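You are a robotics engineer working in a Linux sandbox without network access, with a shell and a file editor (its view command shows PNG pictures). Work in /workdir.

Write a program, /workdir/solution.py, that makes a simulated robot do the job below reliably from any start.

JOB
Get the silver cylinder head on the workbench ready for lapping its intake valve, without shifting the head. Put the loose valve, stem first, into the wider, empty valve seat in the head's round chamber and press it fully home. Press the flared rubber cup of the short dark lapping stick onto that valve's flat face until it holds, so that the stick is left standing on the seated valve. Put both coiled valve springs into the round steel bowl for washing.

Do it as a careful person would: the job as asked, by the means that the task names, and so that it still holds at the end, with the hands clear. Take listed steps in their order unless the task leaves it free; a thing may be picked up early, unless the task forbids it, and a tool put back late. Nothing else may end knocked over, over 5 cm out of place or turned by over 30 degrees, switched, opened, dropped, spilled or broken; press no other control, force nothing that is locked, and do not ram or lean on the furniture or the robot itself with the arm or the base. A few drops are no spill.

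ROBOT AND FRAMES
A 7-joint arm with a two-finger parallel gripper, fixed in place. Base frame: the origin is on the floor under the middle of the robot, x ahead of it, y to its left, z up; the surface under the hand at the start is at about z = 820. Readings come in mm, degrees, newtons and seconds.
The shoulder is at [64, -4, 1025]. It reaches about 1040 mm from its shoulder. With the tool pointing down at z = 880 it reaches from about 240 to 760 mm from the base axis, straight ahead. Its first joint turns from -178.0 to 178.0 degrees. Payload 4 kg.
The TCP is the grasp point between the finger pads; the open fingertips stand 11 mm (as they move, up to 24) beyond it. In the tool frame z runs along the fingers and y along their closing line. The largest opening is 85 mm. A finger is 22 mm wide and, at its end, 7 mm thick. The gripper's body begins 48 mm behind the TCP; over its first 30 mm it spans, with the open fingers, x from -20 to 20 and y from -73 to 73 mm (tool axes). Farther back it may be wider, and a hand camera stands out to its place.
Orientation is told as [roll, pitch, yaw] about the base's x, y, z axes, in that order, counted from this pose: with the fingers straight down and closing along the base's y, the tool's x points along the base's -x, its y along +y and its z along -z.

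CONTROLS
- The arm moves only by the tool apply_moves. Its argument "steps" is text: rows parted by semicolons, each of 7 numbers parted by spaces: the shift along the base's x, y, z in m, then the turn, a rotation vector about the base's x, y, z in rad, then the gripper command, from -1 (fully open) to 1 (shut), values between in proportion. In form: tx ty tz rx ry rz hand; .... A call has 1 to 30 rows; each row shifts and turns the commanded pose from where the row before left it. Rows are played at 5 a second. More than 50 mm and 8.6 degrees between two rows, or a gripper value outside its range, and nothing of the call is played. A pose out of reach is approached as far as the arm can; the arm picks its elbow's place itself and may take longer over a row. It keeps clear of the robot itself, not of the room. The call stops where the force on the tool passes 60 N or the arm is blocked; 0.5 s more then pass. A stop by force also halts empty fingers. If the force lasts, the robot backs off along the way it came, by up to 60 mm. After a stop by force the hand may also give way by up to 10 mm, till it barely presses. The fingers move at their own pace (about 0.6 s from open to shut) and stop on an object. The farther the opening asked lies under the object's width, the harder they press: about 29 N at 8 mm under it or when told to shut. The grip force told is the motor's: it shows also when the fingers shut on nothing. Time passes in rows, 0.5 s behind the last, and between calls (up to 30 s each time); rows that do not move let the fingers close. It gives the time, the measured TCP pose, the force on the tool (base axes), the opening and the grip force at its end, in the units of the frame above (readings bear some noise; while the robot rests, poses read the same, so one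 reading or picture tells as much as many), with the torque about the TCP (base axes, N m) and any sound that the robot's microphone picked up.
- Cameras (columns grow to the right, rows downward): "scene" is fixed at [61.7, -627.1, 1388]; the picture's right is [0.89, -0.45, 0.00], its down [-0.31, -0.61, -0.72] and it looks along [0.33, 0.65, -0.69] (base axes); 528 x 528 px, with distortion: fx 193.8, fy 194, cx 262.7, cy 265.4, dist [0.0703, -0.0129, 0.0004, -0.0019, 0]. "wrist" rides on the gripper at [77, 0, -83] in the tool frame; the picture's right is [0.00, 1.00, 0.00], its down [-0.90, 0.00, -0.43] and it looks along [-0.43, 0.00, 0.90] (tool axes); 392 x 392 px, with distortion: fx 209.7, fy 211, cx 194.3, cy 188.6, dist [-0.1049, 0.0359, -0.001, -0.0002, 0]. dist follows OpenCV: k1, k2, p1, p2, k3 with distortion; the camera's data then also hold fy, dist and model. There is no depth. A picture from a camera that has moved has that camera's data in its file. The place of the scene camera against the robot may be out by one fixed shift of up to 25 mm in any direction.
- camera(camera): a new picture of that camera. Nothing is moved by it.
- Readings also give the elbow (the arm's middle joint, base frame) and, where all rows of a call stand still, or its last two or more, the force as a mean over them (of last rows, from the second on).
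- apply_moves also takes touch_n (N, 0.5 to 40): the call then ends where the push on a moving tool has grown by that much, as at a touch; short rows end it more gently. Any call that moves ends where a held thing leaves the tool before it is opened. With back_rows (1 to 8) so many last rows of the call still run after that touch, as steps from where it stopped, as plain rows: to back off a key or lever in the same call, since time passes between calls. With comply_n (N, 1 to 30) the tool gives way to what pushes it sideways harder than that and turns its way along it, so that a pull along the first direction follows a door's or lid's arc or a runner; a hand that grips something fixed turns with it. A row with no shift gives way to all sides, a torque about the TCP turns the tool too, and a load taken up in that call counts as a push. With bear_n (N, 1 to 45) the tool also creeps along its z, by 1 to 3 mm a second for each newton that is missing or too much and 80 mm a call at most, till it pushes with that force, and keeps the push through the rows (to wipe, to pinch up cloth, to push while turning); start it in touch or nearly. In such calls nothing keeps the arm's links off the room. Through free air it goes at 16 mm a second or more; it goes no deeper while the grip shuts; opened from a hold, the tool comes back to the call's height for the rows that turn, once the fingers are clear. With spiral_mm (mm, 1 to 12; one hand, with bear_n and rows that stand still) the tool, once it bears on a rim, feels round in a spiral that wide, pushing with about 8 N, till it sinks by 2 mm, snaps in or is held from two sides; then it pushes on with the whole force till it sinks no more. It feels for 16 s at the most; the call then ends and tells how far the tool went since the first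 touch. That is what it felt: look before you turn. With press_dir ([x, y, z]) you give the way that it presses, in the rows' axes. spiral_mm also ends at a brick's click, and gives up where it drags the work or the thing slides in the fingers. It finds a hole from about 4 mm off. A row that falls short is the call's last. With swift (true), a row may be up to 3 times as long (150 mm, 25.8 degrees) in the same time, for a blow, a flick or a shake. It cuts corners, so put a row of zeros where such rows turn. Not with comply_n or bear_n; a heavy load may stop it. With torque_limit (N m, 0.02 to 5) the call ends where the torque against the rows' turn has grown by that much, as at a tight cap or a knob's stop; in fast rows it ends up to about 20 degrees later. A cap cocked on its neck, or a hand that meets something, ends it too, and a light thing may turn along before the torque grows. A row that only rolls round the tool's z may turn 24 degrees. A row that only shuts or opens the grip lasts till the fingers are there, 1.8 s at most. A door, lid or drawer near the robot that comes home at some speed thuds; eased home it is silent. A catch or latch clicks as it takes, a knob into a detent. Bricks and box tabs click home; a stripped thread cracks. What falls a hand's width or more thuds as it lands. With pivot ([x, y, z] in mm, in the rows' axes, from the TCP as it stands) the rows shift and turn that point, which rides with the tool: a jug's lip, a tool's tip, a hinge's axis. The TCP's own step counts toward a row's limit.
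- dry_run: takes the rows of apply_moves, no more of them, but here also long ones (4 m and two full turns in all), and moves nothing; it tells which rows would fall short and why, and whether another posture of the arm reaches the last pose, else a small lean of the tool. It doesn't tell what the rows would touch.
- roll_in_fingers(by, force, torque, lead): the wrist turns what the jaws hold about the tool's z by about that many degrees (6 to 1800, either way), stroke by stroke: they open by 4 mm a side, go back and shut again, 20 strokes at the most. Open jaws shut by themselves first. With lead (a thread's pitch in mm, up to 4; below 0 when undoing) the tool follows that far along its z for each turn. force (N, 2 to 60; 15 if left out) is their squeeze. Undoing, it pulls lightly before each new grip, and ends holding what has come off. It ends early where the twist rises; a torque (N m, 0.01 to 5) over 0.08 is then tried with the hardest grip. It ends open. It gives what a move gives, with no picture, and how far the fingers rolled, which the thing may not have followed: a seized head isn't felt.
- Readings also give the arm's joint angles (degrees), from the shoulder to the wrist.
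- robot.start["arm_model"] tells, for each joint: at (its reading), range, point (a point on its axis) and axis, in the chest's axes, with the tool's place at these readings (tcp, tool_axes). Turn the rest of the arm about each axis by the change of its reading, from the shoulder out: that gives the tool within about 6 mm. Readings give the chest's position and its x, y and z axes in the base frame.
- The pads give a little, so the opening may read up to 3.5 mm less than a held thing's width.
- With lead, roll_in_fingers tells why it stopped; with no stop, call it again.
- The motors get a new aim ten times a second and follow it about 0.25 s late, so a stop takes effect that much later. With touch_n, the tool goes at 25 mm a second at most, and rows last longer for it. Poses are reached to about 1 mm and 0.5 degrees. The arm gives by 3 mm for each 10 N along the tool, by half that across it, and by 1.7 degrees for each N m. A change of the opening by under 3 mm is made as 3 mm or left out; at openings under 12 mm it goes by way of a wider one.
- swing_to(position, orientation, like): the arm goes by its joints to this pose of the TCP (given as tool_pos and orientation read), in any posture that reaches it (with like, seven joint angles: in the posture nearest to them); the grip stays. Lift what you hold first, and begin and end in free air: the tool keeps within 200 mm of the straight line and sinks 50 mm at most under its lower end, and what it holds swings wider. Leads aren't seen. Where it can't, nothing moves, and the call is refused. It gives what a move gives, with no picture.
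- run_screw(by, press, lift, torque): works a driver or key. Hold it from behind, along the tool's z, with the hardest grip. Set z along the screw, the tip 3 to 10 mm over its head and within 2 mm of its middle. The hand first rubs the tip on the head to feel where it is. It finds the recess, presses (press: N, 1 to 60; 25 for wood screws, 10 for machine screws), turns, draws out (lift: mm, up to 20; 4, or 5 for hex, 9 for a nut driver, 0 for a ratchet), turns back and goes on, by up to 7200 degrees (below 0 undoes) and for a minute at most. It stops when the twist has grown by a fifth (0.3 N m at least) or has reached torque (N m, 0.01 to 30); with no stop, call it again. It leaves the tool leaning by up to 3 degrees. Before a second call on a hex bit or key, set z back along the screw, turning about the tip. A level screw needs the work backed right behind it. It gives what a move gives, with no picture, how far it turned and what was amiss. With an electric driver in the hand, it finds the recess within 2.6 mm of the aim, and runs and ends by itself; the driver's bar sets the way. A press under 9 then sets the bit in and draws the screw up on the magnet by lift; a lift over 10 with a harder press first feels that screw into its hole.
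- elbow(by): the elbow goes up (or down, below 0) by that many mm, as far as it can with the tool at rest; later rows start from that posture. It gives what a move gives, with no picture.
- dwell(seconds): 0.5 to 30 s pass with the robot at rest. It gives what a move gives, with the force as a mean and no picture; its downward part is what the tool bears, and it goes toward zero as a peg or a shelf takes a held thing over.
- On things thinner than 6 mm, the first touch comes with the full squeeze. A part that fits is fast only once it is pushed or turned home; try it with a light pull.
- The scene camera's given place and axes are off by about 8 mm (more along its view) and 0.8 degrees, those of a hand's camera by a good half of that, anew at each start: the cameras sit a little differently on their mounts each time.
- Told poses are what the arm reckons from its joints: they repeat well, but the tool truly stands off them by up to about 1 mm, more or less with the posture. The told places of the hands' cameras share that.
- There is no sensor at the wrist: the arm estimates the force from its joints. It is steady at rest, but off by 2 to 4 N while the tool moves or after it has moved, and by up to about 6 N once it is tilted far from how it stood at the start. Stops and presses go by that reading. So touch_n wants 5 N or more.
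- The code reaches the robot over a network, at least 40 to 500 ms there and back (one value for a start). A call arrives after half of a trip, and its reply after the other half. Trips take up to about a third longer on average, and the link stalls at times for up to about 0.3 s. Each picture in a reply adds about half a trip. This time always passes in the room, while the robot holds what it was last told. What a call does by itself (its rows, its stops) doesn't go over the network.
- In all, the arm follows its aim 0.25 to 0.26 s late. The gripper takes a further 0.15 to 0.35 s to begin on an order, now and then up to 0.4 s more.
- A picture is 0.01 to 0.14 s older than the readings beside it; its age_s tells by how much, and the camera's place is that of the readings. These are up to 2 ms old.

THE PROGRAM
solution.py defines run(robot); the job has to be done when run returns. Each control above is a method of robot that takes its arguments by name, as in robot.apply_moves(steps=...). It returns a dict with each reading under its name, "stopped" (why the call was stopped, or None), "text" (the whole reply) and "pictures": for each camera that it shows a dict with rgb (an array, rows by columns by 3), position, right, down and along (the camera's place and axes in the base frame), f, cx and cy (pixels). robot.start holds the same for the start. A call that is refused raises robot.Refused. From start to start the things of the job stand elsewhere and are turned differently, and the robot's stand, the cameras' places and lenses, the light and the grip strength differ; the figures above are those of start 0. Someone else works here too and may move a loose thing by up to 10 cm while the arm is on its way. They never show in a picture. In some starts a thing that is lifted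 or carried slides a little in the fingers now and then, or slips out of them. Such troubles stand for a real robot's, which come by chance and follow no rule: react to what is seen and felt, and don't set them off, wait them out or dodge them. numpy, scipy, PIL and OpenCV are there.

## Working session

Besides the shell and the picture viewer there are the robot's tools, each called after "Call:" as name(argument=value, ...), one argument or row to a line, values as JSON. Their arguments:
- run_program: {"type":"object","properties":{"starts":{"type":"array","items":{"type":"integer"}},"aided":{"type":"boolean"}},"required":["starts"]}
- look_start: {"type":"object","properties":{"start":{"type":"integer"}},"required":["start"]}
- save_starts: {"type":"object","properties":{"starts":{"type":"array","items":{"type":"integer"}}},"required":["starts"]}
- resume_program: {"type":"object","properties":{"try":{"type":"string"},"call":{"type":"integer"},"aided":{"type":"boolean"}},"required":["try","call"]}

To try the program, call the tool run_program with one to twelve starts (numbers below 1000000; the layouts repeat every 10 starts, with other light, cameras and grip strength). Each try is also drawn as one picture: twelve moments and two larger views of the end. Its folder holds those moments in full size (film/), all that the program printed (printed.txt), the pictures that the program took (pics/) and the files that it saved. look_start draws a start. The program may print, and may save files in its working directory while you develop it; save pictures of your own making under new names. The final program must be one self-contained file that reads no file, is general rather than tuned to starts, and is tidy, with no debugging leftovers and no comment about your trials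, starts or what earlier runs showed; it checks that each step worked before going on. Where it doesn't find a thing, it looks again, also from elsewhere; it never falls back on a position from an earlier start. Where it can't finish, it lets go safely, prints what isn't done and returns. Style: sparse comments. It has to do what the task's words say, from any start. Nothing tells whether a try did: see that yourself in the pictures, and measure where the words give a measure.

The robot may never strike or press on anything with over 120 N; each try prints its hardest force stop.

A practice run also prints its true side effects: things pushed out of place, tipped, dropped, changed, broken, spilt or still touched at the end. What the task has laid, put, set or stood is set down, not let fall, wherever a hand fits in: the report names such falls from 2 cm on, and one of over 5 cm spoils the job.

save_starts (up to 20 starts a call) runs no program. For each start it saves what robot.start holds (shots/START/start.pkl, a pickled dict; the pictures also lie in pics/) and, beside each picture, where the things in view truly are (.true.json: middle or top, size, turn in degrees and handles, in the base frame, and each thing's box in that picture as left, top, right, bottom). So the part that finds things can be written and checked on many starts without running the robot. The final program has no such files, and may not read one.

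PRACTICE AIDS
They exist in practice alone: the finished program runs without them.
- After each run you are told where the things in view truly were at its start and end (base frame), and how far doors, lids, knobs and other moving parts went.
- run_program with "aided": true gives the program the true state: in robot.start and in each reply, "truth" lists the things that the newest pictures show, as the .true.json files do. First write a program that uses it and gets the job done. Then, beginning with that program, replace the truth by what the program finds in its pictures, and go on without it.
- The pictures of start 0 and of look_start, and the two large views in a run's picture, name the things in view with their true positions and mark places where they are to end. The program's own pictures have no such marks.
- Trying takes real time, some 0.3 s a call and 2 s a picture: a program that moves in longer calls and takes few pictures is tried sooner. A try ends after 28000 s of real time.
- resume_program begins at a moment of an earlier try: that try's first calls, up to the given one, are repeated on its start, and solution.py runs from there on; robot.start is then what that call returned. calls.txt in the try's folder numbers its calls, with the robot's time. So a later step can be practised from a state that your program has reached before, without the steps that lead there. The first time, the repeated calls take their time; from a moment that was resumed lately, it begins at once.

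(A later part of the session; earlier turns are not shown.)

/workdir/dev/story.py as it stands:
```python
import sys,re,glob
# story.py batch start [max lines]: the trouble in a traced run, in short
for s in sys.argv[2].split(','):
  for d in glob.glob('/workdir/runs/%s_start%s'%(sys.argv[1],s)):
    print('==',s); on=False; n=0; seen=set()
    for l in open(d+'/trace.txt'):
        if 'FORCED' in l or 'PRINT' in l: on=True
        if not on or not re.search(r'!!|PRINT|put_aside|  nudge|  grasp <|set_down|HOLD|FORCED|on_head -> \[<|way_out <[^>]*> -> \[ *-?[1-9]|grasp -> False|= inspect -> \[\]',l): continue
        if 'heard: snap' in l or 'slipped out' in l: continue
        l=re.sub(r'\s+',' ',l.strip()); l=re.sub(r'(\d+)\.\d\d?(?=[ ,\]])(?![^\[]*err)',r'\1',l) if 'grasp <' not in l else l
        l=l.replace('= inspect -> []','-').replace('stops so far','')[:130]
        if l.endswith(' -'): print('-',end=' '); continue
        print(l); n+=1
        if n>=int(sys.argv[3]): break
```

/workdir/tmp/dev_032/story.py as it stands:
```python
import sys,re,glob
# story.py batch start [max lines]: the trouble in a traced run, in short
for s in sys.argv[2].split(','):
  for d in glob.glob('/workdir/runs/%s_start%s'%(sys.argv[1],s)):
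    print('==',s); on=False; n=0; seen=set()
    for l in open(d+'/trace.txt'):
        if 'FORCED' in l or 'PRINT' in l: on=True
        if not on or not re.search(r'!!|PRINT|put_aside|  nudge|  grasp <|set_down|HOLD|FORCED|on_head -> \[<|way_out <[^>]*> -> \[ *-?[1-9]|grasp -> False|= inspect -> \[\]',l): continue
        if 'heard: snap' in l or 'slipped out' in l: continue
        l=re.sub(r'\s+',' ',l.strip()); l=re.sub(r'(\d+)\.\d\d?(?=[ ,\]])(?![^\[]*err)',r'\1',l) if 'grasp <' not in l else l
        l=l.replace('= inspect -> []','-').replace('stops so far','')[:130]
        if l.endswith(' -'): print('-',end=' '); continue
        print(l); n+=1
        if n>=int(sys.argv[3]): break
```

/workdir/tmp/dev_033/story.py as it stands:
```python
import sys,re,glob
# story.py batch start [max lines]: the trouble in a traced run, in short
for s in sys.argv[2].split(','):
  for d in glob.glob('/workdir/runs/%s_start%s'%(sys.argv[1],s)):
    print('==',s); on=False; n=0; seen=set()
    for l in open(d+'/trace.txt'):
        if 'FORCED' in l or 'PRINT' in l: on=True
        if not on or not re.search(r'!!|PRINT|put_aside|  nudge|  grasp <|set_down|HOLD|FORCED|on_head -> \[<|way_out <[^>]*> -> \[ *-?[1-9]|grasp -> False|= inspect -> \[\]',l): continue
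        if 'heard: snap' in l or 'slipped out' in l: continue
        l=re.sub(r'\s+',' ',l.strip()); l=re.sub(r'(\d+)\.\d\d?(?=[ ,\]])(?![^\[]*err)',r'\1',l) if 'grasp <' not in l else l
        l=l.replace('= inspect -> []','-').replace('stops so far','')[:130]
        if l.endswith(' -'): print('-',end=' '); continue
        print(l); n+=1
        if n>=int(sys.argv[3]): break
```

Call:
run_program(
  starts=[270,271,272,273,274,275,276,277,278,279],
  aided=true,
)

```text
start 270: the program ran to its end; ended at 1315 s after 759 calls; force stops 0; side effects: valve spring was dropped, not set down; valve spring was let fall 7 cm into its place; valve spring was let fall 3 cm into its place; picture: runs/034_start270/film.png
truly, at the start (base frame, mm): intake valve middle [571.0, -403.0, 827.0], turned 105.0 degrees; valve spring middle [390.0, -620.0, 840.0], turned 90.0 degrees; steel wash bowl middle [309.0, -171.0, 850.0], turned -26.0 degrees; valve spring middle [378.0, -585.0, 840.0], turned 130.0 degrees; oil can middle [280.0, 50.0, 913.0], turned -110.0 degrees; exhaust valve middle [523.0, -217.0, 867.0], turned -180.0 degrees; wire brush middle [492.0, 9.0, 828.0], turned 70.0 degrees; cylinder head middle [534.0, -235.0, 865.0], turned -180.0 degrees; valve paste tube middle [620.0, -80.0, 829.0], turned 115.0 degrees
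truly, at the end (base frame, mm): intake valve middle [523.0, -243.0, 867.0], turned 135.0 degrees; valve spring middle [302.0, -171.0, 834.0], turned -162.0 degrees; steel wash bowl middle [309.0, -171.0, 850.0], turned -26.0 degrees; valve spring middle [332.0, -184.0, 834.0], turned 86.0 degrees; lapping stick middle [523.0, -243.0, 935.0], turned -19.0 degrees; exhaust valve middle [523.0, -217.0, 867.0], turned -180.0 degrees; cylinder head middle [534.0, -235.0, 865.0], turned -180.0 degrees; tube cap middle [628.0, -109.0, 830.0], turned 115.0 degrees; valve paste tube middle [620.0, -80.0, 829.0], turned 115.0 degrees; wire brush middle [492.0, 9.0, 828.0], turned 70.0 degrees; oil can middle [280.0, 50.0, 913.0], turned -110.0 degrees; spring retainer middle [390.0, -500.0, 826.0], turned 90.0 degrees; spring retainer middle [420.0, -530.0, 826.0], turned 90.0 degrees; steel valve tray middle [400.0, -560.0, 842.0], turned 96.0 degrees
truly, parts that move: left workbench drawer slides from 0 (shut) to 320 (open) mm: 0 at the start, 0 to 0 on the way, 0 at the end
seat_valve: the valve slipped out of the fingers
stand_stick: the stick slipped out of the fingers
stand_stick: the arm did not get where it was sent
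wash_springs: the spring slipped out of the fingers
wash_springs: the spring is not to be found
wash_springs: the spring is not to be found
GAVE UP (picture limit)
cpu 205 pics 151 elbow 1104.1 roll 154.2

start 271: the program ran to its end; ended at 2202 s after 1068 calls; force stops 0; side effects: none; picture: runs/034_start271/film.png
truly, at the start (base frame, mm): intake valve middle [688.0, 190.0, 827.0], turned 150.0 degrees; intake valve guide top [542.0, 268.0, 834.0], turned -135.0 degrees; valve spring middle [714.0, -92.0, 840.0], turned 135.0 degrees; steel wash bowl middle [393.0, 21.0, 850.0], turned 74.0 degrees; valve spring middle [681.0, -76.0, 840.0], turned 175.0 degrees; spring retainer middle [629.0, -7.0, 826.0], turned 135.0 degrees; steel valve tray middle [679.0, -42.0, 842.0], turned 141.0 degrees; spring retainer middle [672.0, -7.0, 826.0], turned 135.0 degrees; torch middle [735.0, -283.0, 842.0], turned 150.0 degrees
truly, at the end (base frame, mm): intake valve guide top [542.0, 268.0, 834.0], turned -135.0 degrees; valve spring middle [372.0, 21.0, 842.0], turned 160.0 degrees; steel wash bowl middle [393.0, 21.0, 850.0], turned 74.0 degrees; valve spring middle [414.0, 22.0, 842.0], turned -172.0 degrees; spring retainer middle [629.0, -7.0, 826.0], turned 135.0 degrees; lapping stick middle [542.0, 268.0, 935.0], turned 101.0 degrees; oil can middle [163.0, 304.0, 913.0], turned -65.0 degrees; steel valve tray middle [679.0, -42.0, 842.0], turned 141.0 degrees; spring retainer middle [672.0, -7.0, 826.0], turned 135.0 degrees; cylinder head middle [544.0, 282.0, 865.0], turned -135.0 degrees
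truly, parts that move: left workbench drawer slides from 0 (shut) to 320 (open) mm: 0 at the start, 0 to 0 on the way, 0 at the end
seat_valve: the valve slipped out of the fingers
seat_valve: the valve could not be gripped
seat_valve: the valve could not be gripped
seat_valve: the valve could not be gripped
seat_valve: the valve slipped out of the fingers
seat_valve: the valve slipped out of the fingers
stand_stick: the stick slipped out of the fingers
wash_springs: the spring slipped out of the fingers
All done.
cpu 383 pics 150 elbow 1175.9 roll 162.0

start 272: the program ran to its end; ended at 668 s after 404 calls; force stops 0; side effects: none; picture: runs/034_start272/film.png
truly, at the start (base frame, mm): intake valve middle [688.0, 190.0, 827.0], turned 150.0 degrees; valve spring middle [714.0, -92.0, 840.0], turned 135.0 degrees; steel wash bowl middle [395.0, 109.0, 850.0], turned -70.0 degrees; valve spring middle [681.0, -76.0, 840.0], turned 175.0 degrees; oil can middle [163.0, 304.0, 913.0], turned -65.0 degrees; exhaust valve middle [524.0, 287.0, 867.0], turned -135.0 degrees; wire brush middle [341.0, 424.0, 828.0], turned 115.0 degrees; cylinder head middle [544.0, 282.0, 865.0], turned -135.0 degrees
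truly, at the end (base frame, mm): valve spring middle [426.0, 43.0, 842.0], turned 150.0 degrees; steel wash bowl middle [404.0, 42.0, 850.0], turned -69.0 degrees; valve spring middle [382.0, 43.0, 842.0], turned 134.0 degrees; lapping stick middle [542.0, 268.0, 935.0], turned 134.0 degrees; spring retainer middle [629.0, -7.0, 826.0], turned 135.0 degrees; spring retainer middle [672.0, -7.0, 826.0], turned 135.0 degrees; steel valve tray middle [679.0, -42.0, 842.0], turned 141.0 degrees; oil can middle [163.0, 304.0, 913.0], turned -65.0 degrees; cylinder head middle [544.0, 282.0, 865.0], turned -135.0 degrees
seat_valve: the valve slipped out of the fingers
stand_stick: the stick slipped out of the fingers
wash_springs: the spring slipped out of the fingers
All done.
cpu 87 pics 64 elbow 1181.9 roll 165.4

start 273: the program ran to its end; ended at 1783 s after 825 calls; force stops 0; side effects: none; picture: runs/034_start273/film.png
truly, at the start (base frame, mm): intake valve middle [724.0, 225.0, 827.0], turned 150.0 degrees; valve spring middle [750.0, -57.0, 840.0], turned 135.0 degrees; steel wash bowl middle [441.0, 149.0, 850.0], turned -130.0 degrees; valve spring middle [716.0, -40.0, 840.0], turned 175.0 degrees
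truly, at the end (base frame, mm): intake valve middle [572.0, 232.0, 827.0], turned 135.0 degrees; valve spring middle [750.0, -57.0, 840.0], turned 135.0 degrees; steel wash bowl middle [441.0, 149.0, 850.0], turned -130.0 degrees; valve spring middle [716.0, -40.0, 840.0], turned 175.0 degrees; exhaust valve middle [559.0, 322.0, 867.0], turned -135.0 degrees; spring retainer middle [665.0, 28.0, 826.0], turned 135.0 degrees; cylinder head middle [579.0, 317.0, 865.0], turned -135.0 degrees; spring retainer middle [707.0, 28.0, 826.0], turned 135.0 degrees; steel valve tray middle [714.0, -7.0, 842.0], turned 141.0 degrees; oil can middle [198.0, 340.0, 913.0], turned -65.0 degrees; lapping stick middle [799.0, 332.0, 853.0], turned 135.0 degrees
seat_valve: the valve slipped out of the fingers
seat_valve: the valve could not be gripped
seat_valve: the valve could not be gripped
GAVE UP (picture limit)
cpu 285 pics 151 elbow 1112.0 roll 147.0

start 274: the program ran to its end; ended at 1498 s after 796 calls; force stops 0; side effects: none; picture: runs/034_start274/film.png
truly, at the start (base frame, mm): intake valve middle [571.0, -353.0, 827.0], turned 105.0 degrees; valve spring middle [390.0, -570.0, 840.0], turned 90.0 degrees; steel wash bowl middle [318.0, -165.0, 850.0], turned 111.0 degrees; valve spring middle [378.0, -535.0, 840.0], turned 130.0 degrees; oil can middle [280.0, 100.0, 913.0], turned -110.0 degrees; exhaust valve middle [523.0, -168.0, 867.0], turned -180.0 degrees; cylinder head middle [534.0, -185.0, 865.0], turned 180.0 degrees; wire brush middle [492.0, 59.0, 828.0], turned 70.0 degrees; valve paste tube middle [620.0, -31.0, 829.0], turned 115.0 degrees; tube cap middle [628.0, -59.0, 830.0], turned 115.0 degrees; funnel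 middle [300.0, 310.0, 882.0], turned 90.0 degrees
truly, at the end (base frame, mm): intake valve middle [523.0, -193.0, 867.0], turned 113.0 degrees; valve spring middle [337.0, -176.0, 842.0], turned 119.0 degrees; steel wash bowl middle [318.0, -165.0, 850.0], turned 111.0 degrees; valve spring middle [347.0, -398.0, 830.0], turned 172.0 degrees; oil can middle [280.0, 100.0, 913.0], turned -110.0 degrees; wire brush middle [492.0, 59.0, 828.0], turned 70.0 degrees; lapping stick middle [523.0, -194.0, 935.0], turned 89.0 degrees; exhaust valve middle [523.0, -168.0, 867.0], turned 180.0 degrees; cylinder head middle [534.0, -185.0, 865.0], turned -180.0 degrees; funnel middle [300.0, 310.0, 882.0], turned 90.0 degrees; valve paste tube middle [620.0, -31.0, 829.0], turned 115.0 degrees; tube cap middle [628.0, -59.0, 830.0], turned 115.0 degrees
truly, parts that move: left workbench drawer slides from 0 (shut) to 320 (open) mm: 0 at the start, 0 to 0 on the way, 0 at the end
seat_valve: the valve slipped out of the fingers
stand_stick: the stick slipped out of the fingers
wash_springs: the spring slipped out of the fingers
GAVE UP (picture limit)
cpu 276 pics 151 elbow 1144.0 roll 171.2

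start 275: the program ran to its end; ended at 757 s after 430 calls; force stops 0; side effects: none; picture: runs/034_start275/film.png
truly, at the start (base frame, mm): intake valve middle [571.0, -353.0, 827.0], turned 105.0 degrees; valve spring middle [390.0, -570.0, 840.0], turned 90.0 degrees; steel wash bowl middle [279.0, -233.0, 850.0], turned -128.0 degrees; valve spring middle [378.0, -535.0, 840.0], turned 130.0 degrees; exhaust valve middle [523.0, -168.0, 867.0], turned -180.0 degrees; cylinder head middle [534.0, -185.0, 865.0], turned 180.0 degrees; oil can middle [280.0, 100.0, 913.0], turned -110.0 degrees; wire brush middle [492.0, 59.0, 828.0], turned 70.0 degrees
truly, at the end (base frame, mm): intake valve middle [523.0, -194.0, 868.0], turned -53.0 degrees; valve spring middle [267.0, -212.0, 842.0], turned 65.0 degrees; steel wash bowl middle [279.0, -233.0, 850.0], turned -128.0 degrees; valve spring middle [290.0, -250.0, 842.0], turned 98.0 degrees; lapping stick middle [523.0, -193.0, 935.0], turned 144.0 degrees; exhaust valve middle [523.0, -168.0, 867.0], turned 180.0 degrees; spring retainer middle [388.0, -445.0, 826.0], turned 90.0 degrees; oil can middle [280.0, 100.0, 913.0], turned -110.0 degrees; cylinder head middle [534.0, -185.0, 865.0], turned -180.0 degrees; spring retainer middle [418.0, -475.0, 826.0], turned 90.0 degrees; steel valve tray middle [397.0, -505.0, 842.0], turned 96.0 degrees
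truly, parts that move: left workbench drawer slides from 0 (shut) to 320 (open) mm: 0 at the start, 0 to 0 on the way, 0 at the end
seat_valve: the valve slipped out of the fingers
stand_stick: the stick slipped out of the fingers
wash_springs: the spring slipped out of the fingers
All done.
cpu 106 pics 68 elbow 1147.0 roll 175.6

start 276: the program ran to its end; ended at 671 s after 423 calls; force stops 0; side effects: none; picture: runs/034_start276/film.png
truly, at the start (base frame, mm): intake valve middle [571.0, -353.0, 827.0], turned 105.0 degrees; valve spring middle [390.0, -570.0, 840.0], turned 90.0 degrees; steel wash bowl middle [332.0, -169.0, 850.0], turned -172.0 degrees; valve spring middle [378.0, -535.0, 840.0], turned 130.0 degrees; exhaust valve middle [523.0, -167.0, 867.0], turned -180.0 degrees; cylinder head middle [534.0, -185.0, 865.0], turned -180.0 degrees; wire brush middle [492.0, 59.0, 828.0], turned 70.0 degrees; tube cap middle [628.0, -59.0, 830.0], turned 115.0 degrees; valve paste tube middle [620.0, -30.0, 829.0], turned 115.0 degrees; oil can middle [280.0, 100.0, 913.0], turned -110.0 degrees; lapping stick middle [700.0, -330.0, 853.0], turned 90.0 degrees
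truly, at the end (base frame, mm): intake valve middle [523.0, -193.0, 867.0], turned 29.0 degrees; valve spring middle [350.0, -179.0, 842.0], turned 119.0 degrees; steel wash bowl middle [332.0, -169.0, 850.0], turned -172.0 degrees; valve spring middle [314.0, -158.0, 834.0], turned -122.0 degrees; lapping stick middle [523.0, -193.0, 935.0], turned 88.0 degrees; exhaust valve middle [523.0, -167.0, 867.0], turned 180.0 degrees; oil can middle [280.0, 100.0, 913.0], turned -110.0 degrees; cylinder head middle [534.0, -185.0, 865.0], turned -180.0 degrees; spring retainer middle [389.0, -449.0, 826.0], turned 90.0 degrees; wire brush middle [492.0, 59.0, 828.0], turned 70.0 degrees; spring retainer middle [419.0, -479.0, 826.0], turned 90.0 degrees; steel valve tray middle [399.0, -509.0, 842.0], turned 96.0 degrees; valve paste tube middle [620.0, -30.0, 829.0], turned 115.0 degrees
truly, parts that move: left workbench drawer slides from 0 (shut) to 320 (open) mm: 0 at the start, 0 to 0 on the way, 0 at the end
seat_valve: the valve slipped out of the fingers
stand_stick: the stick slipped out of the fingers
wash_springs: the spring slipped out of the fingers
wash_springs: the spring slipped out of the fingers
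All done.
cpu 103 pics 68 elbow 1114.1 roll 170.9

start 277: the program ran to its end; ended at 624 s after 373 calls; force stops 0; side effects: none; picture: runs/034_start277/film.png
truly, at the start (base frame, mm): intake valve middle [571.0, -403.0, 827.0], turned 105.0 degrees; valve spring middle [390.0, -620.0, 840.0], turned 90.0 degrees; steel wash bowl middle [284.0, -297.0, 850.0], turned 35.0 degrees; valve spring middle [378.0, -585.0, 840.0], turned 130.0 degrees; oil can middle [280.0, 50.0, 913.0], turned -110.0 degrees; wire brush middle [492.0, 9.0, 828.0], turned 70.0 degrees; exhaust valve middle [523.0, -217.0, 867.0], turned -180.0 degrees; cylinder head middle [534.0, -235.0, 865.0], turned -180.0 degrees; valve paste tube middle [620.0, -80.0, 829.0], turned 115.0 degrees; tube cap middle [628.0, -109.0, 830.0], turned 115.0 degrees; funnel middle [300.0, 260.0, 882.0], turned 90.0 degrees
truly, at the end (base frame, mm): intake valve middle [523.0, -243.0, 867.0], turned 9.0 degrees; valve spring middle [274.0, -279.0, 834.0], turned -143.0 degrees; steel wash bowl middle [284.0, -297.0, 850.0], turned 35.0 degrees; valve spring middle [295.0, -315.0, 842.0], turned -85.0 degrees; lapping stick middle [523.0, -243.0, 935.0], turned -43.0 degrees; exhaust valve middle [523.0, -217.0, 867.0], turned -180.0 degrees; spring retainer middle [390.0, -500.0, 826.0], turned 90.0 degrees; oil can middle [280.0, 50.0, 913.0], turned -110.0 degrees; cylinder head middle [534.0, -235.0, 865.0], turned -180.0 degrees; spring retainer middle [420.0, -530.0, 826.0], turned 90.0 degrees; steel valve tray middle [400.0, -560.0, 842.0], turned 96.0 degrees
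seat_valve: the valve slipped out of the fingers
stand_stick: the stick slipped out of the fingers
wash_springs: the spring slipped out of the fingers
All done.
cpu 83 pics 59 elbow 1129.1 roll 146.8

start 278: the program ran to its end; ended at 1052 s after 629 calls; force stops 0; side effects: none; picture: runs/034_start278/film.png
truly, at the start (base frame, mm): intake valve middle [571.0, -353.0, 827.0], turned 105.0 degrees; valve spring middle [390.0, -570.0, 840.0], turned 90.0 degrees; steel wash bowl middle [335.0, -229.0, 850.0], turned -90.0 degrees; valve spring middle [378.0, -535.0, 840.0], turned 130.0 degrees; exhaust valve middle [523.0, -167.0, 867.0], turned -180.0 degrees; spring retainer middle [390.0, -450.0, 826.0], turned 90.0 degrees; cylinder head middle [534.0, -185.0, 865.0], turned -180.0 degrees; spring retainer middle [420.0, -480.0, 826.0], turned 90.0 degrees; steel valve tray middle [400.0, -510.0, 842.0], turned 96.0 degrees
truly, at the end (base frame, mm): intake valve middle [364.0, -281.0, 827.0], turned 177.0 degrees; valve spring middle [390.0, -570.0, 840.0], turned 90.0 degrees; steel wash bowl middle [335.0, -229.0, 850.0], turned -90.0 degrees; valve spring middle [378.0, -535.0, 840.0], turned 130.0 degrees; exhaust valve middle [523.0, -167.0, 867.0], turned -180.0 degrees; cylinder head middle [534.0, -185.0, 865.0], turned -180.0 degrees; lapping stick middle [700.0, -330.0, 853.0], turned 90.0 degrees; spring retainer middle [390.0, -450.0, 826.0], turned 90.0 degrees; spring retainer middle [420.0, -480.0, 826.0], turned 90.0 degrees; tube cap middle [628.0, -59.0, 830.0], turned 115.0 degrees; steel valve tray middle [400.0, -510.0, 842.0], turned 96.0 degrees; valve paste tube middle [620.0, -30.0, 829.0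], turned 115.0 degrees; wire brush middle [492.0, 59.0, 828.0], turned 70.0 degrees
seat_valve: the valve slipped out of the fingers
seat_valve: the valve is not to be found
seat_valve: the valve is not to be found
seat_valve: the valve is not to be found
GAVE UP (picture limit)
cpu 217 pics 151 elbow 1062.9 roll 166.0

start 279: the program ran to its end; ended at 1064 s after 504 calls; force stops 0; side effects: valve spring was dropped, not set down; valve spring was let fall 5 cm into its place; picture: runs/034_start279/film.png
truly, at the start (base frame, mm): intake valve middle [688.0, 190.0, 827.0], turned 150.0 degrees; intake valve guide top [542.0, 268.0, 834.0], turned -135.0 degrees; valve spring middle [714.0, -92.0, 840.0], turned 135.0 degrees; steel wash bowl middle [298.0, 114.0, 850.0], turned -72.0 degrees; valve spring middle [681.0, -76.0, 840.0], turned 175.0 degrees; spring retainer middle [629.0, -7.0, 826.0], turned 135.0 degrees; steel valve tray middle [679.0, -42.0, 842.0], turned 141.0 degrees; spring retainer middle [672.0, -7.0, 826.0], turned 135.0 degrees; torch middle [735.0, -283.0, 842.0], turned 150.0 degrees
truly, at the end (base frame, mm): intake valve middle [542.0, 268.0, 867.0], turned 81.0 degrees; valve spring middle [589.0, -24.0, 840.0], turned 158.0 degrees; steel wash bowl middle [298.0, 114.0, 850.0], turned -72.0 degrees; valve spring middle [316.0, 125.0, 842.0], turned 160.0 degrees; spring retainer middle [629.0, -7.0, 826.0], turned 135.0 degrees; steel valve tray middle [679.0, -42.0, 842.0], turned 141.0 degrees; spring retainer middle [672.0, -7.0, 826.0], turned 135.0 degrees; lapping stick middle [542.0, 268.0, 935.0], turned -103.0 degrees; exhaust valve middle [524.0, 287.0, 867.0], turned -135.0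 degrees; cylinder head middle [544.0, 282.0, 865.0], turned -135.0 degrees; torch middle [735.0, -283.0, 842.0], turned 150.0 degrees
truly, parts that move: left workbench drawer slides from 0 (shut) to 320 (open) mm: 0 at the start, 0 to 0 on the way, 0 at the end
seat_valve: the valve slipped out of the fingers
stand_stick: the stick slipped out of the fingers
wash_springs: the spring slipped out of the fingers
wash_springs: no clear way there
wash_springs: no clear way there
wash_springs: no clear way there
wash_springs: no clear way there
wash_springs: no clear way there
Not done: putting both springs into the bowl
cpu 128 pics 87 elbow 1184.0 roll 172.9
```

```bash
cd /workdir; python3 dev/story.py 034 271,273 26; python3 dev/story.py 034 278 10;  echo; grep -n "FORCED" runs/034_start27[049]/trace.txt | cut -c1-120
```

```text
== 271
114 FORCED DROP valve [627, 186, 946]
- 188.9 grasp <valve/L-8 [510.8 198.1 827.5 174.7] 0.18 err[ 0.8 1.1 -0.5]>
197.8 grasp <valve/L-8 [510.8 198.1 827.5 174.7] 0.18 err[ 0.8 1.1 -0.5]>
197 nudge <valve/L-8 [510.8 198.1 827.5 174.7] 0.18 err[ 0 1 -0]>
223.4 grasp <valve/L-8 [511.2 194.8 827.5 176.6] 0.03 err[0.2 0.8 0.5]>
233.9 grasp <valve/L-8 [511.2 194.8 827.5 176.6] 0.03 err[0.2 0.8 0.5]>
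233 nudge <valve/L-8 [511.2 194.8 827.5 176.6] 0.03 err[0 0 0]>
259.9 grasp <valve/L-8 [511.8 195.1 827.5 176.6] 0.03 err[0.8 1.1 0.5]>
270.6 grasp <valve/L-8 [511.8 195.1 827.5 176.6] 0.03 err[0.8 1.1 0.5]>
270 nudge <valve/L-8 [511.8 195.1 827.5 176.6] 0.03 err[0 1 0]>
297.7 grasp <valve/L-8 [512. 192.8 827.5 179.4] 0.08 err[-0. 0.8 0.5]>
308.2 grasp <valve/L-8 [512. 192.8 827.5 179.4] 0.08 err[-0. 0.8 0.5]>
308 nudge <valve/L-8 [512. 192.8 827.5 179.4] 0.08 err[-0. 0 0]>
334.6 grasp <valve/L-8 [512.4 192.7 827.5 179.4] 0.04 err[0.4 0.7 0.5]>
345.7 grasp <valve/L-8 [512.4 192.7 827.5 179.4] 0.04 err[0.4 0.7 0.5]>
345 nudge <valve/L-8 [512.4 192.7 827.5 179.4] 0.04 err[0 0 0]>
373.1 grasp <valve/L-8 [510.7 192.6 827.5 179. ] 0.09 err[-1.3 0.6 0.5]>
384.2 grasp <valve/L-8 [510.7 192.6 827.5 179. ] 0.09 err[-1.3 0.6 0.5]>
384 nudge <valve/L-8 [510.7 192.6 827.5 179. ] 0.09 err[-1 0 0]>
410.3 grasp <valve/L-8 [512.4 192.8 827.5 179.2] 0.06 err[0.4 0.8 0.5]>
421.4 grasp <valve/L-8 [512.4 192.8 827.5 179.2] 0.06 err[0.4 0.8 0.5]>
421 nudge <valve/L-8 [512.4 192.8 827.5 179.2] 0.06 err[0 0 0]>
448.6 grasp <valve/L-8 [512.3 192.6 827.5 179.6] 0.07 err[0.3 0.6 0.5]>
459.5 grasp <valve/L-8 [512.3 192.6 827.5 179.6] 0.07 err[0.3 0.6 0.5]>
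459 nudge <valve/L-8 [512.3 192.6 827.5 179.6] 0.07 err[0 0 0]>
486.2 grasp <valve/L-8 [509.4 192.4 827.5 178.6] 0.09 err[-2.6 0.4 0.5]>
== 273
133 FORCED DROP valve [630, 239, 978]
166.1 grasp <valve/L-8 [ 591.8 242.3 827.2 -160.2] 0.18 err[-2.2 1.3 -0.8]>
176.9 grasp <valve/L-8 [ 591.8 242.3 827.2 -160.2] 0.18 err[-2.2 1.3 -0.8]>
176 nudge <valve/L-8 [ 591.8 242.3 827.2 -160.2] 0.18 err[-2 1 -0]>
213.3 grasp <valve/L-8 [ 569.1 233.9 827.2 -172.3] 0.23 err[-2.9 1.9 0.2]>
225.2 grasp <valve/L-8 [ 569.1 233.9 827.2 -172.3] 0.23 err[-2.9 1.9 0.2]>
225 nudge <valve/L-8 [ 569.1 233.9 827.2 -172.3] 0.23 err[-2 1 0]>
252.6 grasp <valve/L-8 [ 569.4 233.4 827.2 -172.1] 0.03 err[-2.6 1.4 0.2]>
261.1 grasp <valve/L-8 [ 569.4 233.4 827.2 -172.1] 0.03 err[-2.6 1.4 0.2]>
261 nudge <valve/L-8 [ 569.4 233.4 827.2 -172.1] 0.03 err[-2 1 0]>
- 353.7 grasp <valve/L-8 [ 570.3 232.3 827.2 -172.2] 0.21 err[-1.7 0.3 0.2]>
364.8 grasp <valve/L-8 [ 570.3 232.3 827.2 -172.2] 0.21 err[-1.7 0.3 0.2]>
364 nudge <valve/L-8 [ 570.3 232.3 827.2 -172.2] 0.21 err[-1 0 0]>
- 458.9 grasp <valve/L-8 [ 569.5 232.9 827.2 -172.5] 0.20 err[-2.5 0.9 0.2]>
472.3 grasp <valve/L-8 [ 569.5 232.9 827.2 -172.5] 0.20 err[-2.5 0.9 0.2]>
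472 nudge <valve/L-8 [ 569.5 232.9 827.2 -172.5] 0.20 err[-2 0 0]>
- 565.9 grasp <valve/L-8 [ 568.8 232.9 827.2 -172.2] 0.20 err[-3.2 0.9 0.2]>
580.5 grasp <valve/L-8 [ 568.8 232.9 827.2 -172.2] 0.20 err[-3.2 0.9 0.2]>
580 nudge <valve/L-8 [ 568.8 232.9 827.2 -172.2] 0.20 err[-3 0 0]>
615.2 grasp <valve/L-8 [ 569.6 233.4 827.2 -172.2] 0.06 err[-2.4 1.4 0.2]>
624.8 grasp <valve/L-8 [ 569.6 233.4 827.2 -172.2] 0.06 err[-2.4 1.4 0.2]>
624 nudge <valve/L-8 [ 569.6 233.4 827.2 -172.2] 0.06 err[-2 1 0]>
652.1 grasp <valve/L-8 [ 569.9 233.4 827.2 -171.9] 0.04 err[-2.1 1.4 0.2]>
660.9 grasp <valve/L-8 [ 569.9 233.4 827.2 -171.9] 0.04 err[-2.1 1.4 0.2]>
660 nudge <valve/L-8 [ 569.9 233.4 827.2 -171.9] 0.04 err[-2 1 0]>
688.2 grasp <valve/L-8 [ 570. 233. 827.2 -172. ] 0.07 err[-2. 1. 0.2]>
== 278
118 FORCED DROP valve [513, -280, 988]
- - - - - - - - - - - - - - 487 PRINT seat_valve: the valve is not to be found
- - - - - - - - - - 765 PRINT seat_valve: the valve is not to be found
- - - - - - - - 1029 PRINT seat_valve: the valve is not to be found
1051 PRINT GAVE UP (picture limit)
1051 PRINT cpu 217 pics 151 elbow 1062 roll 166.00

runs/034_start270/trace.txt:26: 118.6   FORCED DROP valve [513.80, -330.30, 986.70]
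runs/034_start270/trace.txt:94: 327.7   FORCED DROP stick [629.00, -300.90, 993.30]
runs/034_start270/trace.txt:163: 524.2   FORCED DROP spring [330.30, -209.50, 937.50]
runs/034_start274/trace.txt:28: 126.0   FORCED DROP valve [503.00, -259.60, 996.90]
runs/034_start274/trace.txt:84: 312.4   FORCED DROP stick [594.90, -210.80, 1001.20]
runs/034_start274/trace.txt:143: 500.7   FORCED DROP spring [360.30, -395.20, 928.20]
runs/034_start279/trace.txt:26: 143.5   FORCED DROP valve [641.60, 178.00, 949.00]
runs/034_start279/trace.txt:81: 357.1   FORCED DROP stick [682.90, 302.60, 991.10]
runs/034_start279/trace.txt:166: 660.9   FORCED DROP spring [587.20, -24.30, 926.50]
```

```bash
cd /workdir; grep -A3 " nudge <" runs/034_start271/trace.txt | grep -v "inspect\|^--" | cut -c1-190 | head -12; echo;  grep -A3 " nudge <" runs/034_start273/trace.txt | grep -v "inspect\|^--" | cut -c1-190 | head -9; python3 dev/zoom.py 034_start271:valve:120 034_start273:valve:200 034_start278:valve:122 034_start274:spring:505 034_start270:spring:640; sed -n '166,215p' runs/034_start279/trace.txt | cut -c1-170 | head -30
```

```text
 197.8   nudge <valve/L-8 [510.8 198.1 827.5 174.7] 0.18 err[ 0.8  1.1 -0.5]>
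 208.3     = feel [469.28 214.53 848.33] R(-154,-25.0) 8 5 -> False [469.6 214.7 848.1] [-0.40, 0.60, -2.00]
 211.8     = feel [469.28 146.53 848.33] R(-154,-25.0) 9 5 -> False [470.1 145.8 848.5] [-0.10, 1.30, -2.70]
 233.9   nudge <valve/L-8 [511.2 194.8 827.5 176.6] 0.03 err[0.2 0.8 0.5]>
 244.8     = feel [469.57 210.31 848.33] R(-154,-25.0) 8 5 -> False [469.7 210.5 848.4] [-0.50, -0.80, -2.00]
 248.2     = feel [469.57 142.31 848.33] R(-154,-25.0) 9 5 -> False [469.9 140.8 849.3] [1.60, 0.50, -2.50]
 270.6   nudge <valve/L-8 [511.8 195.1 827.5 176.6] 0.03 err[0.8 1.1 0.5]>
 282.6     = feel [470.13 210.54 848.33] R(-154,-25.0) 8 5 -> False [470.4 210.7 848.3] [0.90, 0.70, -0.90]
 286.1     = feel [470.13 142.54 848.33] R(-154,-25.0) 9 5 -> False [470.6 141.7 848.2] [-0.80, -0.70, -0.80]
 308.2   nudge <valve/L-8 [512.  192.8 827.5 179.4] 0.08 err[-0.   0.8  0.5]>
 319.5     = feel [470.24 206.62 848.33] R(-155,-25.0) 8 5 -> False [470.  206.3 848. ] [0.30, 0.40, 0.40]
 322.9     = feel [470.24 138.62 848.33] R(-155,-25.0) 9 5 -> False [470.  139.4 848.4] [0.20, 0.60, -1.40]

 176.9   nudge <valve/L-8 [ 591.8  242.3  827.2 -160.2] 0.18 err[-2.2  1.3 -0.8]>
 193.2     = feel [666.15 221.05 887.62] R(-77,-47.8) 12 15 -> False [666.3 221.3 887.1] [-1.30, -0.20, 0.90]
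 197.8     = feel [644.42 261.66 849.17] R(-77,-47.8) 8 5 -> False [644.6 262.4 849.5] [-1.00, -0.10, -1.00]
 200.8     = feel [618.92 217.49 849.17] R(-77,-47.8) 9 5 -> False [620.  216.3 849.6] [-0.60, 0.40, -1.40]
 225.2   nudge <valve/L-8 [ 569.1  233.9  827.2 -172.3] 0.23 err[-2.9  1.9  0.2]>
 236.3     = feel [525.87 228.84 848.86] R(-143,-27.2) 8 5 -> False [526.7 228.6 848.5] [-1.00, -0.30, 1.90]
 239.9     = feel [559.87 169.95 848.86] R(-143,-27.2) 9 5 -> False [560.4 169.6 848.6] [-1.40, 2.10, 1.90]
 261.1   nudge <valve/L-8 [ 569.4  233.4  827.2 -172.1] 0.03 err[-2.6  1.4  0.2]>
 272.0     = feel [518.55 228.02 848.01] R(-124,-25.0) 8 5 -> False [518.3 227.6 848.3] [-0.40, 0.10, 0.40]
034_start271 136 ([510.0, 197.0, 828.0], 81, array([-74., -41., -82.]))
034_start273 133 ([572.0, 232.0, 827.0], 82, array([-54., -61., -83.]))
034_start278 136 ([364.0, -281.0, 827.0], 82, array([-159., -101.,  -83.]))
034_start274 106 ([390.0, -570.0, 840.0], 0, array([-132., -389.,  -71.]))
034_start270 92 ([310.0, -171.0, 834.0], 90, array([-214.,   59.,  -76.]))
 660.9   FORCED DROP spring [587.20, -24.30, 926.50]
 668.1 PRINT wash_springs: the spring slipped out of the fingers
 668.1 unwind [-15.6  29.3 -17.8  93.9  10.7  46.1  -2.5] [255.20, -59.90, 1393.20] [587.2 -24.3 926.5]
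 672.0  unwound [-18.6   8.5 -18.6  88.6   3.6  65.3  -2.6]
 672.0 wash_springs
 672.0  look_into_bowl
 684.2    = bowl_in V51 [297.2  114.7  879.92  -0.  ] -> [298.85 114.92 879.92  -0.  ]
 684.2    = candidates spring [V50, V51] [298.85 114.92 879.92  -0.  ] -> [<spring/S [148.6 238.6 838.9   0. ] -0.05 err[-440.4  262.6   -1.1]>, <spring/L0 [324.   56.  8
 684.2   = look_into_bowl -> []
 684.2  fetch spring
 684.2   inspect spring [587.2 -24.3 926.5]
 699.2     = find_tray [V52, V53] [587.2  -24.3  840.92] -> None [679.72 -42.85 864.92 140.35]
 699.2     = candidates spring [V52, V53] [587.2  -24.3  840.92] -> [<spring/S [729.8 -38.8 840.9   0. ] 0.28 err[ 0.8 -0.8  0.9]>, <spring/S [590.4 -24.3 840.9   0. ] 0.
 699.2    inspect spring [729.75 -38.76 840.92] False
 715.4      = find_tray [V54, V55] [729.75 -38.76 840.92] -> None [680.74 -42.84 864.92 140.11]
 715.4      = candidates spring [V54, V55] [729.75 -38.76 840.92] -> [<spring/S [728.8 -39.7 840.9   0. ] 0.24 err[-0.2 -1.7  0.9]>, <spring/S [590.  -24.  840.9   0. ] 0
 715.4     = inspect -> [<spring/S [728.8 -39.7 840.9   0. ] 0.24 err[-0.2 -1.7  0.9]>, <spring/S [590.  -24.  840.9   0. ] 0.11 err[ 1.  -0.   0.9]>]
 715.4    = inspect -> [<spring/S [728.8 -39.7 840.9   0. ] 0.24 err[-0.2 -1.7  0.9]>, <spring/S [590.  -24.  840.9   0. ] 0.11 err[ 1.  -0.   0.9]>]
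 715.4   grasp <spring/S [728.8 -39.7 840.9   0. ] 0.24 err[-0.2 -1.7  0.9]>
 727.5    fit [V56] <spring/S [729.2 -38.4 840.9   0. ] 0.22 err[ 0.2 -0.4  0.9]>
 730.0     = grip 40.50 -> None 40.90 [727.5 -40.4 910.5] R(-138,-11.9)
 737.4     = feel [727.31 -40.02 863.59] R(-138,-12.0) 8 5 -> False [725.7 -39.8 862.6] [0.30, -0.20, -0.20]
 741.3     = grip 0 -> None 21.50 [728.5 -39.5 860.7] R(-138,-11.9)
 741.3    HOLD s 10 True roll 0.00
 741.3     = way_out <spring/S [729.2 -38.4 840.9   0. ] 0.22 err[ 0.2 -0.4  0.9]> -> [0. 0. 0.]
 743.9    = grasp -> True
 743.9  lower_into_bowl
 750.6    = rough_bowls [V57] 0.15 [298.85 114.92 879.92  -0.  ] -> [[298.85 114.92 879.92   0.  ]]
 750.6   set_down [315.91 124.87 862.7 ] R(-153,-11.9) 32.50
 755.1     = feel [315.91 124.87 870.7 ] R(-153,-11.9) 7 5 -> False [316.  123.9 870.3] [-0.50, -0.30, 1.20]
```

View /workdir/tmp/a.png

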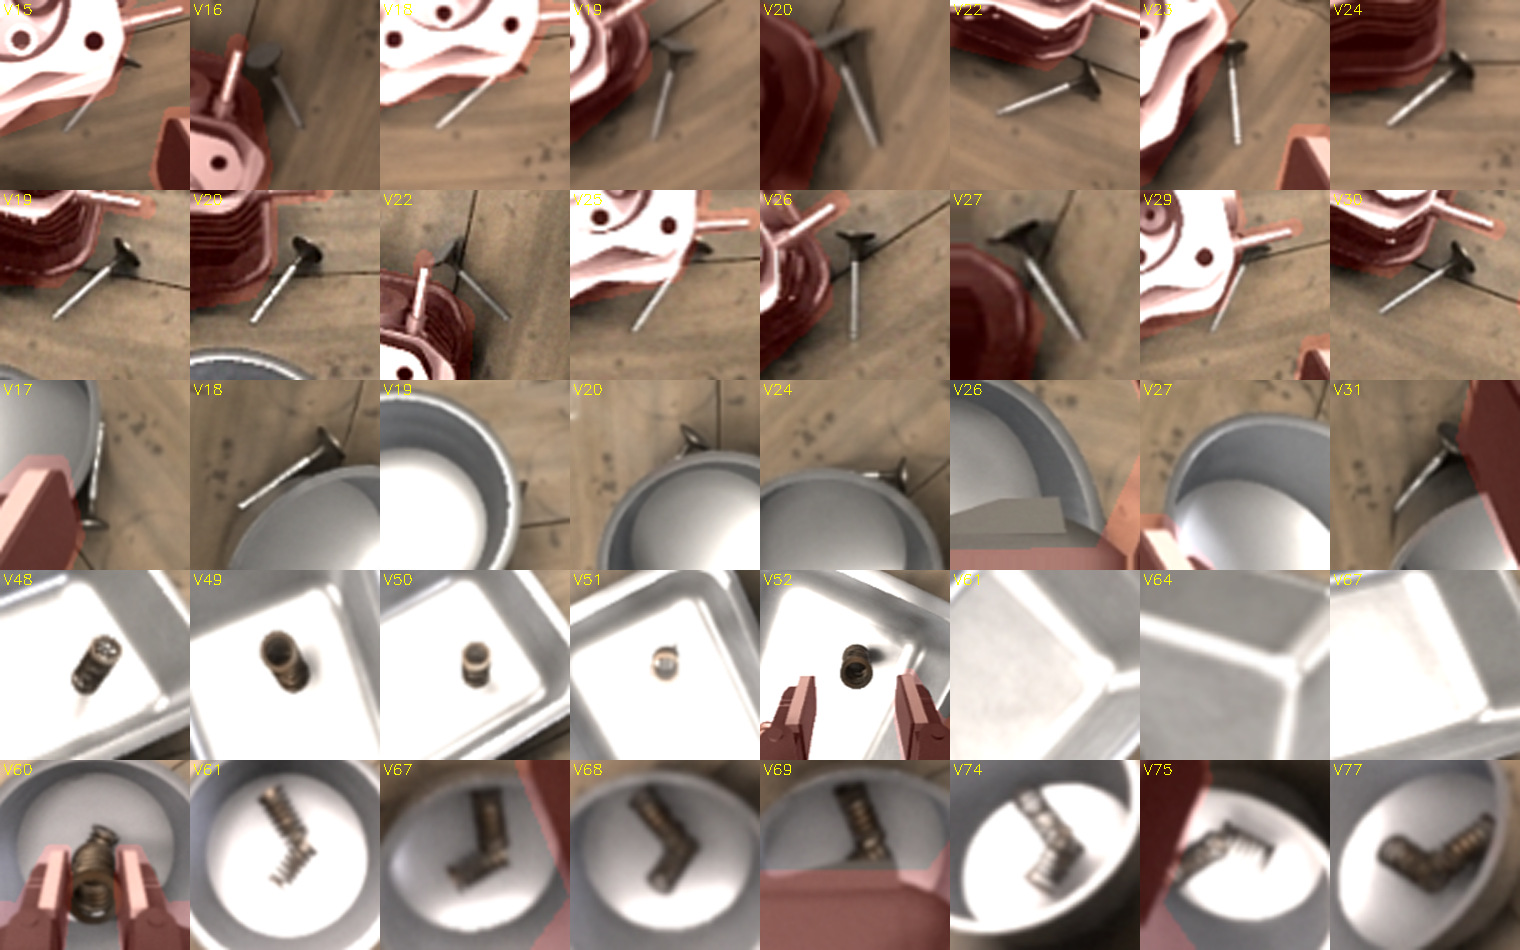

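```bash
cd /workdir; cat dev/cover.py; sed -n '143,400p' runs/034_start274/trace.txt | grep -v "find_tray\|candidates\| inspect spring\|unw" | cut -c1-150 | sed -n '22,44p'; sed -n '215,260p' runs/034_start279/trace.txt | grep -v "find_tray\|candidates\| inspect spring\|unw" | cut -c1-150 | head -14
```

```text
# where a part lying near the head can be gripped or nudged (reach by the simple model)
import sys,types,pickle
exec(''.join(open('/workdir/dev/'+f).read() for f in('p1_geometry.py','p2_vision.py','p3_motion.py','p4_job.py')))
from multiprocessing import Pool
LAY={'B':dict(head=[533,278,910,45],bowl=[393,21],tray=[679,-42,141],src=dict(stick=[764,297],valve=[688,190]),home=[577,130]),
     'C':dict(head=[568,313,910,45],bowl=[441,149],tray=[714,-7,141],src=dict(stick=[799,332],valve=[724,225]),home=[590,150]),
     'A':dict(head=[524,-230,910,0],bowl=[309,-171],tray=[390,-550,96],src=dict(stick=[700,-380],valve=[571,-403]),home=[540,-400])}
class Chosen(Exception): pass
def reach(o): return all(apart(within_reach(p,R)[0],p)<2 for p,R in o)
def mk(L):
    job=Job.__new__(Job); b=job.bench=Bench([62,-627,1388]); b.head=np.array(L['head'],float); b.bowl=np.r_[L['bowl'],879,0]; b.tray=np.r_[L['tray'][:2],864,L['tray'][2]]
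    arm=job.arm=Arm.__new__(Arm); arm.bench=b; arm.held=None; arm.opening=85.; job.failed=[]; job.last_seen={}
    job.bare_places=lambda near:np.array([[*L['home'],820.]])
    def travel(options):
        o=[o for o in options if reach(o)]; raise Chosen(o[:1])
    arm.travel=travel
    return job
def sample(a):
    name,kind,seed=a; L=LAY[name]; job=mk(L); b=job.bench; rng=np.random.default_rng(seed)
    rest=next(r for r in RESTS if r.kind==kind and r.pitch>-90)
    while True:
        t=rng.uniform(0,1); c=(1-t)*np.array(L['src'][kind])+t*b.head[:2]+rng.normal(0,45,2)
        part=Part(rest,[*c,rng.uniform(-180,180)],820)
        if b.clearance(part.points())>0: break
    b.parts=[part]
    g=[o for o in job.grasps(part) if reach(o[0])]
    if g: return a,part.x,'g',g[0]
    try: job.nudge(part)
    except Chosen as c: return a,part.x,'n' if c.args[0] else '-',c.args[0]
if __name__=='__main__':
    n=int(sys.argv[1]); cv2.setNumThreads(1)
    with Pool(2) as P: res=P.map(sample,[(l,k,s) for l in 'BCA' for k in('stick','valve') for s in range(n)],4)
    pickle.dump(res,open('/workdir/tmp/cover.pkl','wb'))
    ims=[]
    for k in('stick','valve'):
      row=[]
      for l in 'BCA':
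        r=[x for x in res if x[0][:2]==(l,k)]; print(l,k,{c:sum(x[2]==c for x in r) for c in 'gn-'})
        h=np.array(LAY[l]['head'],float); im=np.full((440,440,3),255,np.uint8); f=lambda P:np.int32(np.c_[120+(P[:,0]-h[0]),220-(P[:,1]-h[1])])
        for lo,hi in HEAD_BOXES: cv2.fillConvexPoly(im,cv2.convexHull(f(to_base(h,corners(*zip(lo,hi))))),(170,170,170))
        cv2.polylines(im,[f(SHOULDER+696*heading(np.arange(-80,80,2)))],False,(200,200,0),1)
        for a,x,c,_ in r:
            p=f(np.array([x[:2]-34*heading(x[2])[:2],x[:2]+34*heading(x[2])[:2]])); col={'g':(0,190,0),'n':(255,120,0),'-':(0,0,255)}[c]
            cv2.line(im,tuple(map(int,p[0])),tuple(map(int,p[1])),col,1 if c=='g' else 2); cv2.circle(im,tuple(map(int,p[0])),3,col,-1)
        cv2.putText(im,l+' '+k,(5,20),0,0.6,(0,0,0),1); row.append(im)
      ims.append(np.hstack(row))
    cv2.imwrite('/workdir/tmp/a.png',np.vstack(ims))
 584.4     = feel [ 334.54 -174.47  859.1 ] R(148,-11.9) 5 1.20 -> True [ 334.  -174.6  861.3] [0.20, -0.60, 0.90]
 586.2     = grip 31.80 -> None 31.60 [ 334.  -174.6  861.3] R(148,-12.1)
 588.1  look_into_bowl
 596.6    = bowl_in V55 [ 318.36 -165.24  879.21    0.  ] -> [ 318.41 -165.08  879.21    0.  ]
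 596.6   = look_into_bowl -> [<spring/S [ 334.  -175.3  842.2    0. ] 0.22 err[-3.   0.7  0.2]>]
 596.6  fetch spring
 609.6    = inspect -> []
 658.2    = newness [V58, V59, V60, V61, V62, V63] -> 0.98 <spring/S [ 336.7 -175.8  842.2    0. ] 0.41 err[-0.3  0.2  0.2]>
 658.2    = newness [V58, V59, V60, V61, V62, V63] -> 0.73 <spring/L0 [ 371.5 -384.9  830.5  102.2] -0.08 err[0.5 0.1 0.5]>
 658.2    = newness [V58, V59, V60, V61, V62, V63] -> 0.29 <spring/S [ 324.9 -158.2  842.2    0. ] -0.10 err[-12.1  17.8   0.2]>
 658.2    = newness [V58, V59, V60, V61, V62, V63] -> 0.51 <spring/S [ 353.1 -175.2  842.2    0. ] -0.17 err[16.1  0.8  0.2]>
 677.0    = inspect -> []
 677.0    = newness [V58, V59, V60, V61, V62, V63] -> 0.73 <spring/L0 [ 371.5 -384.9  830.5  102.2] 0.65 err[0.5 0.1 0.5]>
 677.0   grasp <spring/L0 [ 371.5 -384.9  830.5  102.2] 0.65 err[0.5 0.1 0.5]>
 685.6   grasp <spring/L0 [ 371.5 -384.9  830.5  102.2] 0.65 err[0.5 0.1 0.5]>
 685.6   nudge <spring/L0 [ 371.5 -384.9  830.5  102.2] 0.65 err[0.5 0.1 0.5]>
 702.5     = feel [ 344.4  -370.92  848.73] R(100,-25.0) 8 5 -> False [ 344.8 -370.4  849.2] [0.30, 2.30, 1.30]
 705.9     = feel [ 403.29 -336.92  848.73] R(100,-25.0) 9 5 -> False [ 403.4 -336.8  848.4] [-1.60, 0.30, -0.10]
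 719.8    = inspect -> []
 759.1    = newness [V69, V70, V71, V72, V73, V74] -> 0.97 <spring/S [ 336.5 -175.8  842.2    0. ] 0.40 err[-0.5  0.2  0.2]>
 759.1    = newness [V69, V70, V71, V72, V73, V74] -> 0.84 <spring/S [ 400.3 -377.   838.2    0. ] -0.09 err[4.3 8.  8.2]>
 787.9    = inspect -> []
 787.9    = newness [V69, V70, V71, V72, V73, V74] -> 0.84 <spring/S [ 400.3 -377.   838.2    0. ] 0.75 err[4.3 8.  8.2]>
 825.4   grasp <spring/S [591.6 -23.4 840.9   0. ] 0.06 err[2.6 0.6 0.9]>
 825.4   nudge <spring/S [591.6 -23.4 840.9   0. ] 0.06 err[2.6 0.6 0.9]>
 825.4 PRINT wash_springs: no clear way there
 828.4 wash_springs
 828.4  look_into_bowl
 840.2    = bowl_in V65 [297.94 114.65 879.92  -0.  ] -> [298.61 114.89 879.92  -0.  ]
 840.2   = look_into_bowl -> [<spring/S [314.9 123.8 842.9   0. ] 0.18 err[-1.1 -1.2  0.9]>]
 840.2  fetch spring
 873.8     = inspect -> [<spring/S [592.2 -23.2 840.9   0. ] 0.03 err[3.2 0.8 0.9]>]
 873.8    = inspect -> [<spring/S [592.2 -23.2 840.9   0. ] 0.03 err[3.2 0.8 0.9]>]
 873.8   grasp <spring/S [592.2 -23.2 840.9   0. ] 0.03 err[3.2 0.8 0.9]>
 884.2   grasp <spring/S [592.2 -23.2 840.9   0. ] 0.03 err[3.2 0.8 0.9]>
 884.2   nudge <spring/S [592.2 -23.2 840.9   0. ] 0.03 err[3.2 0.8 0.9]>
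 884.2 PRINT wash_springs: no clear way there
```

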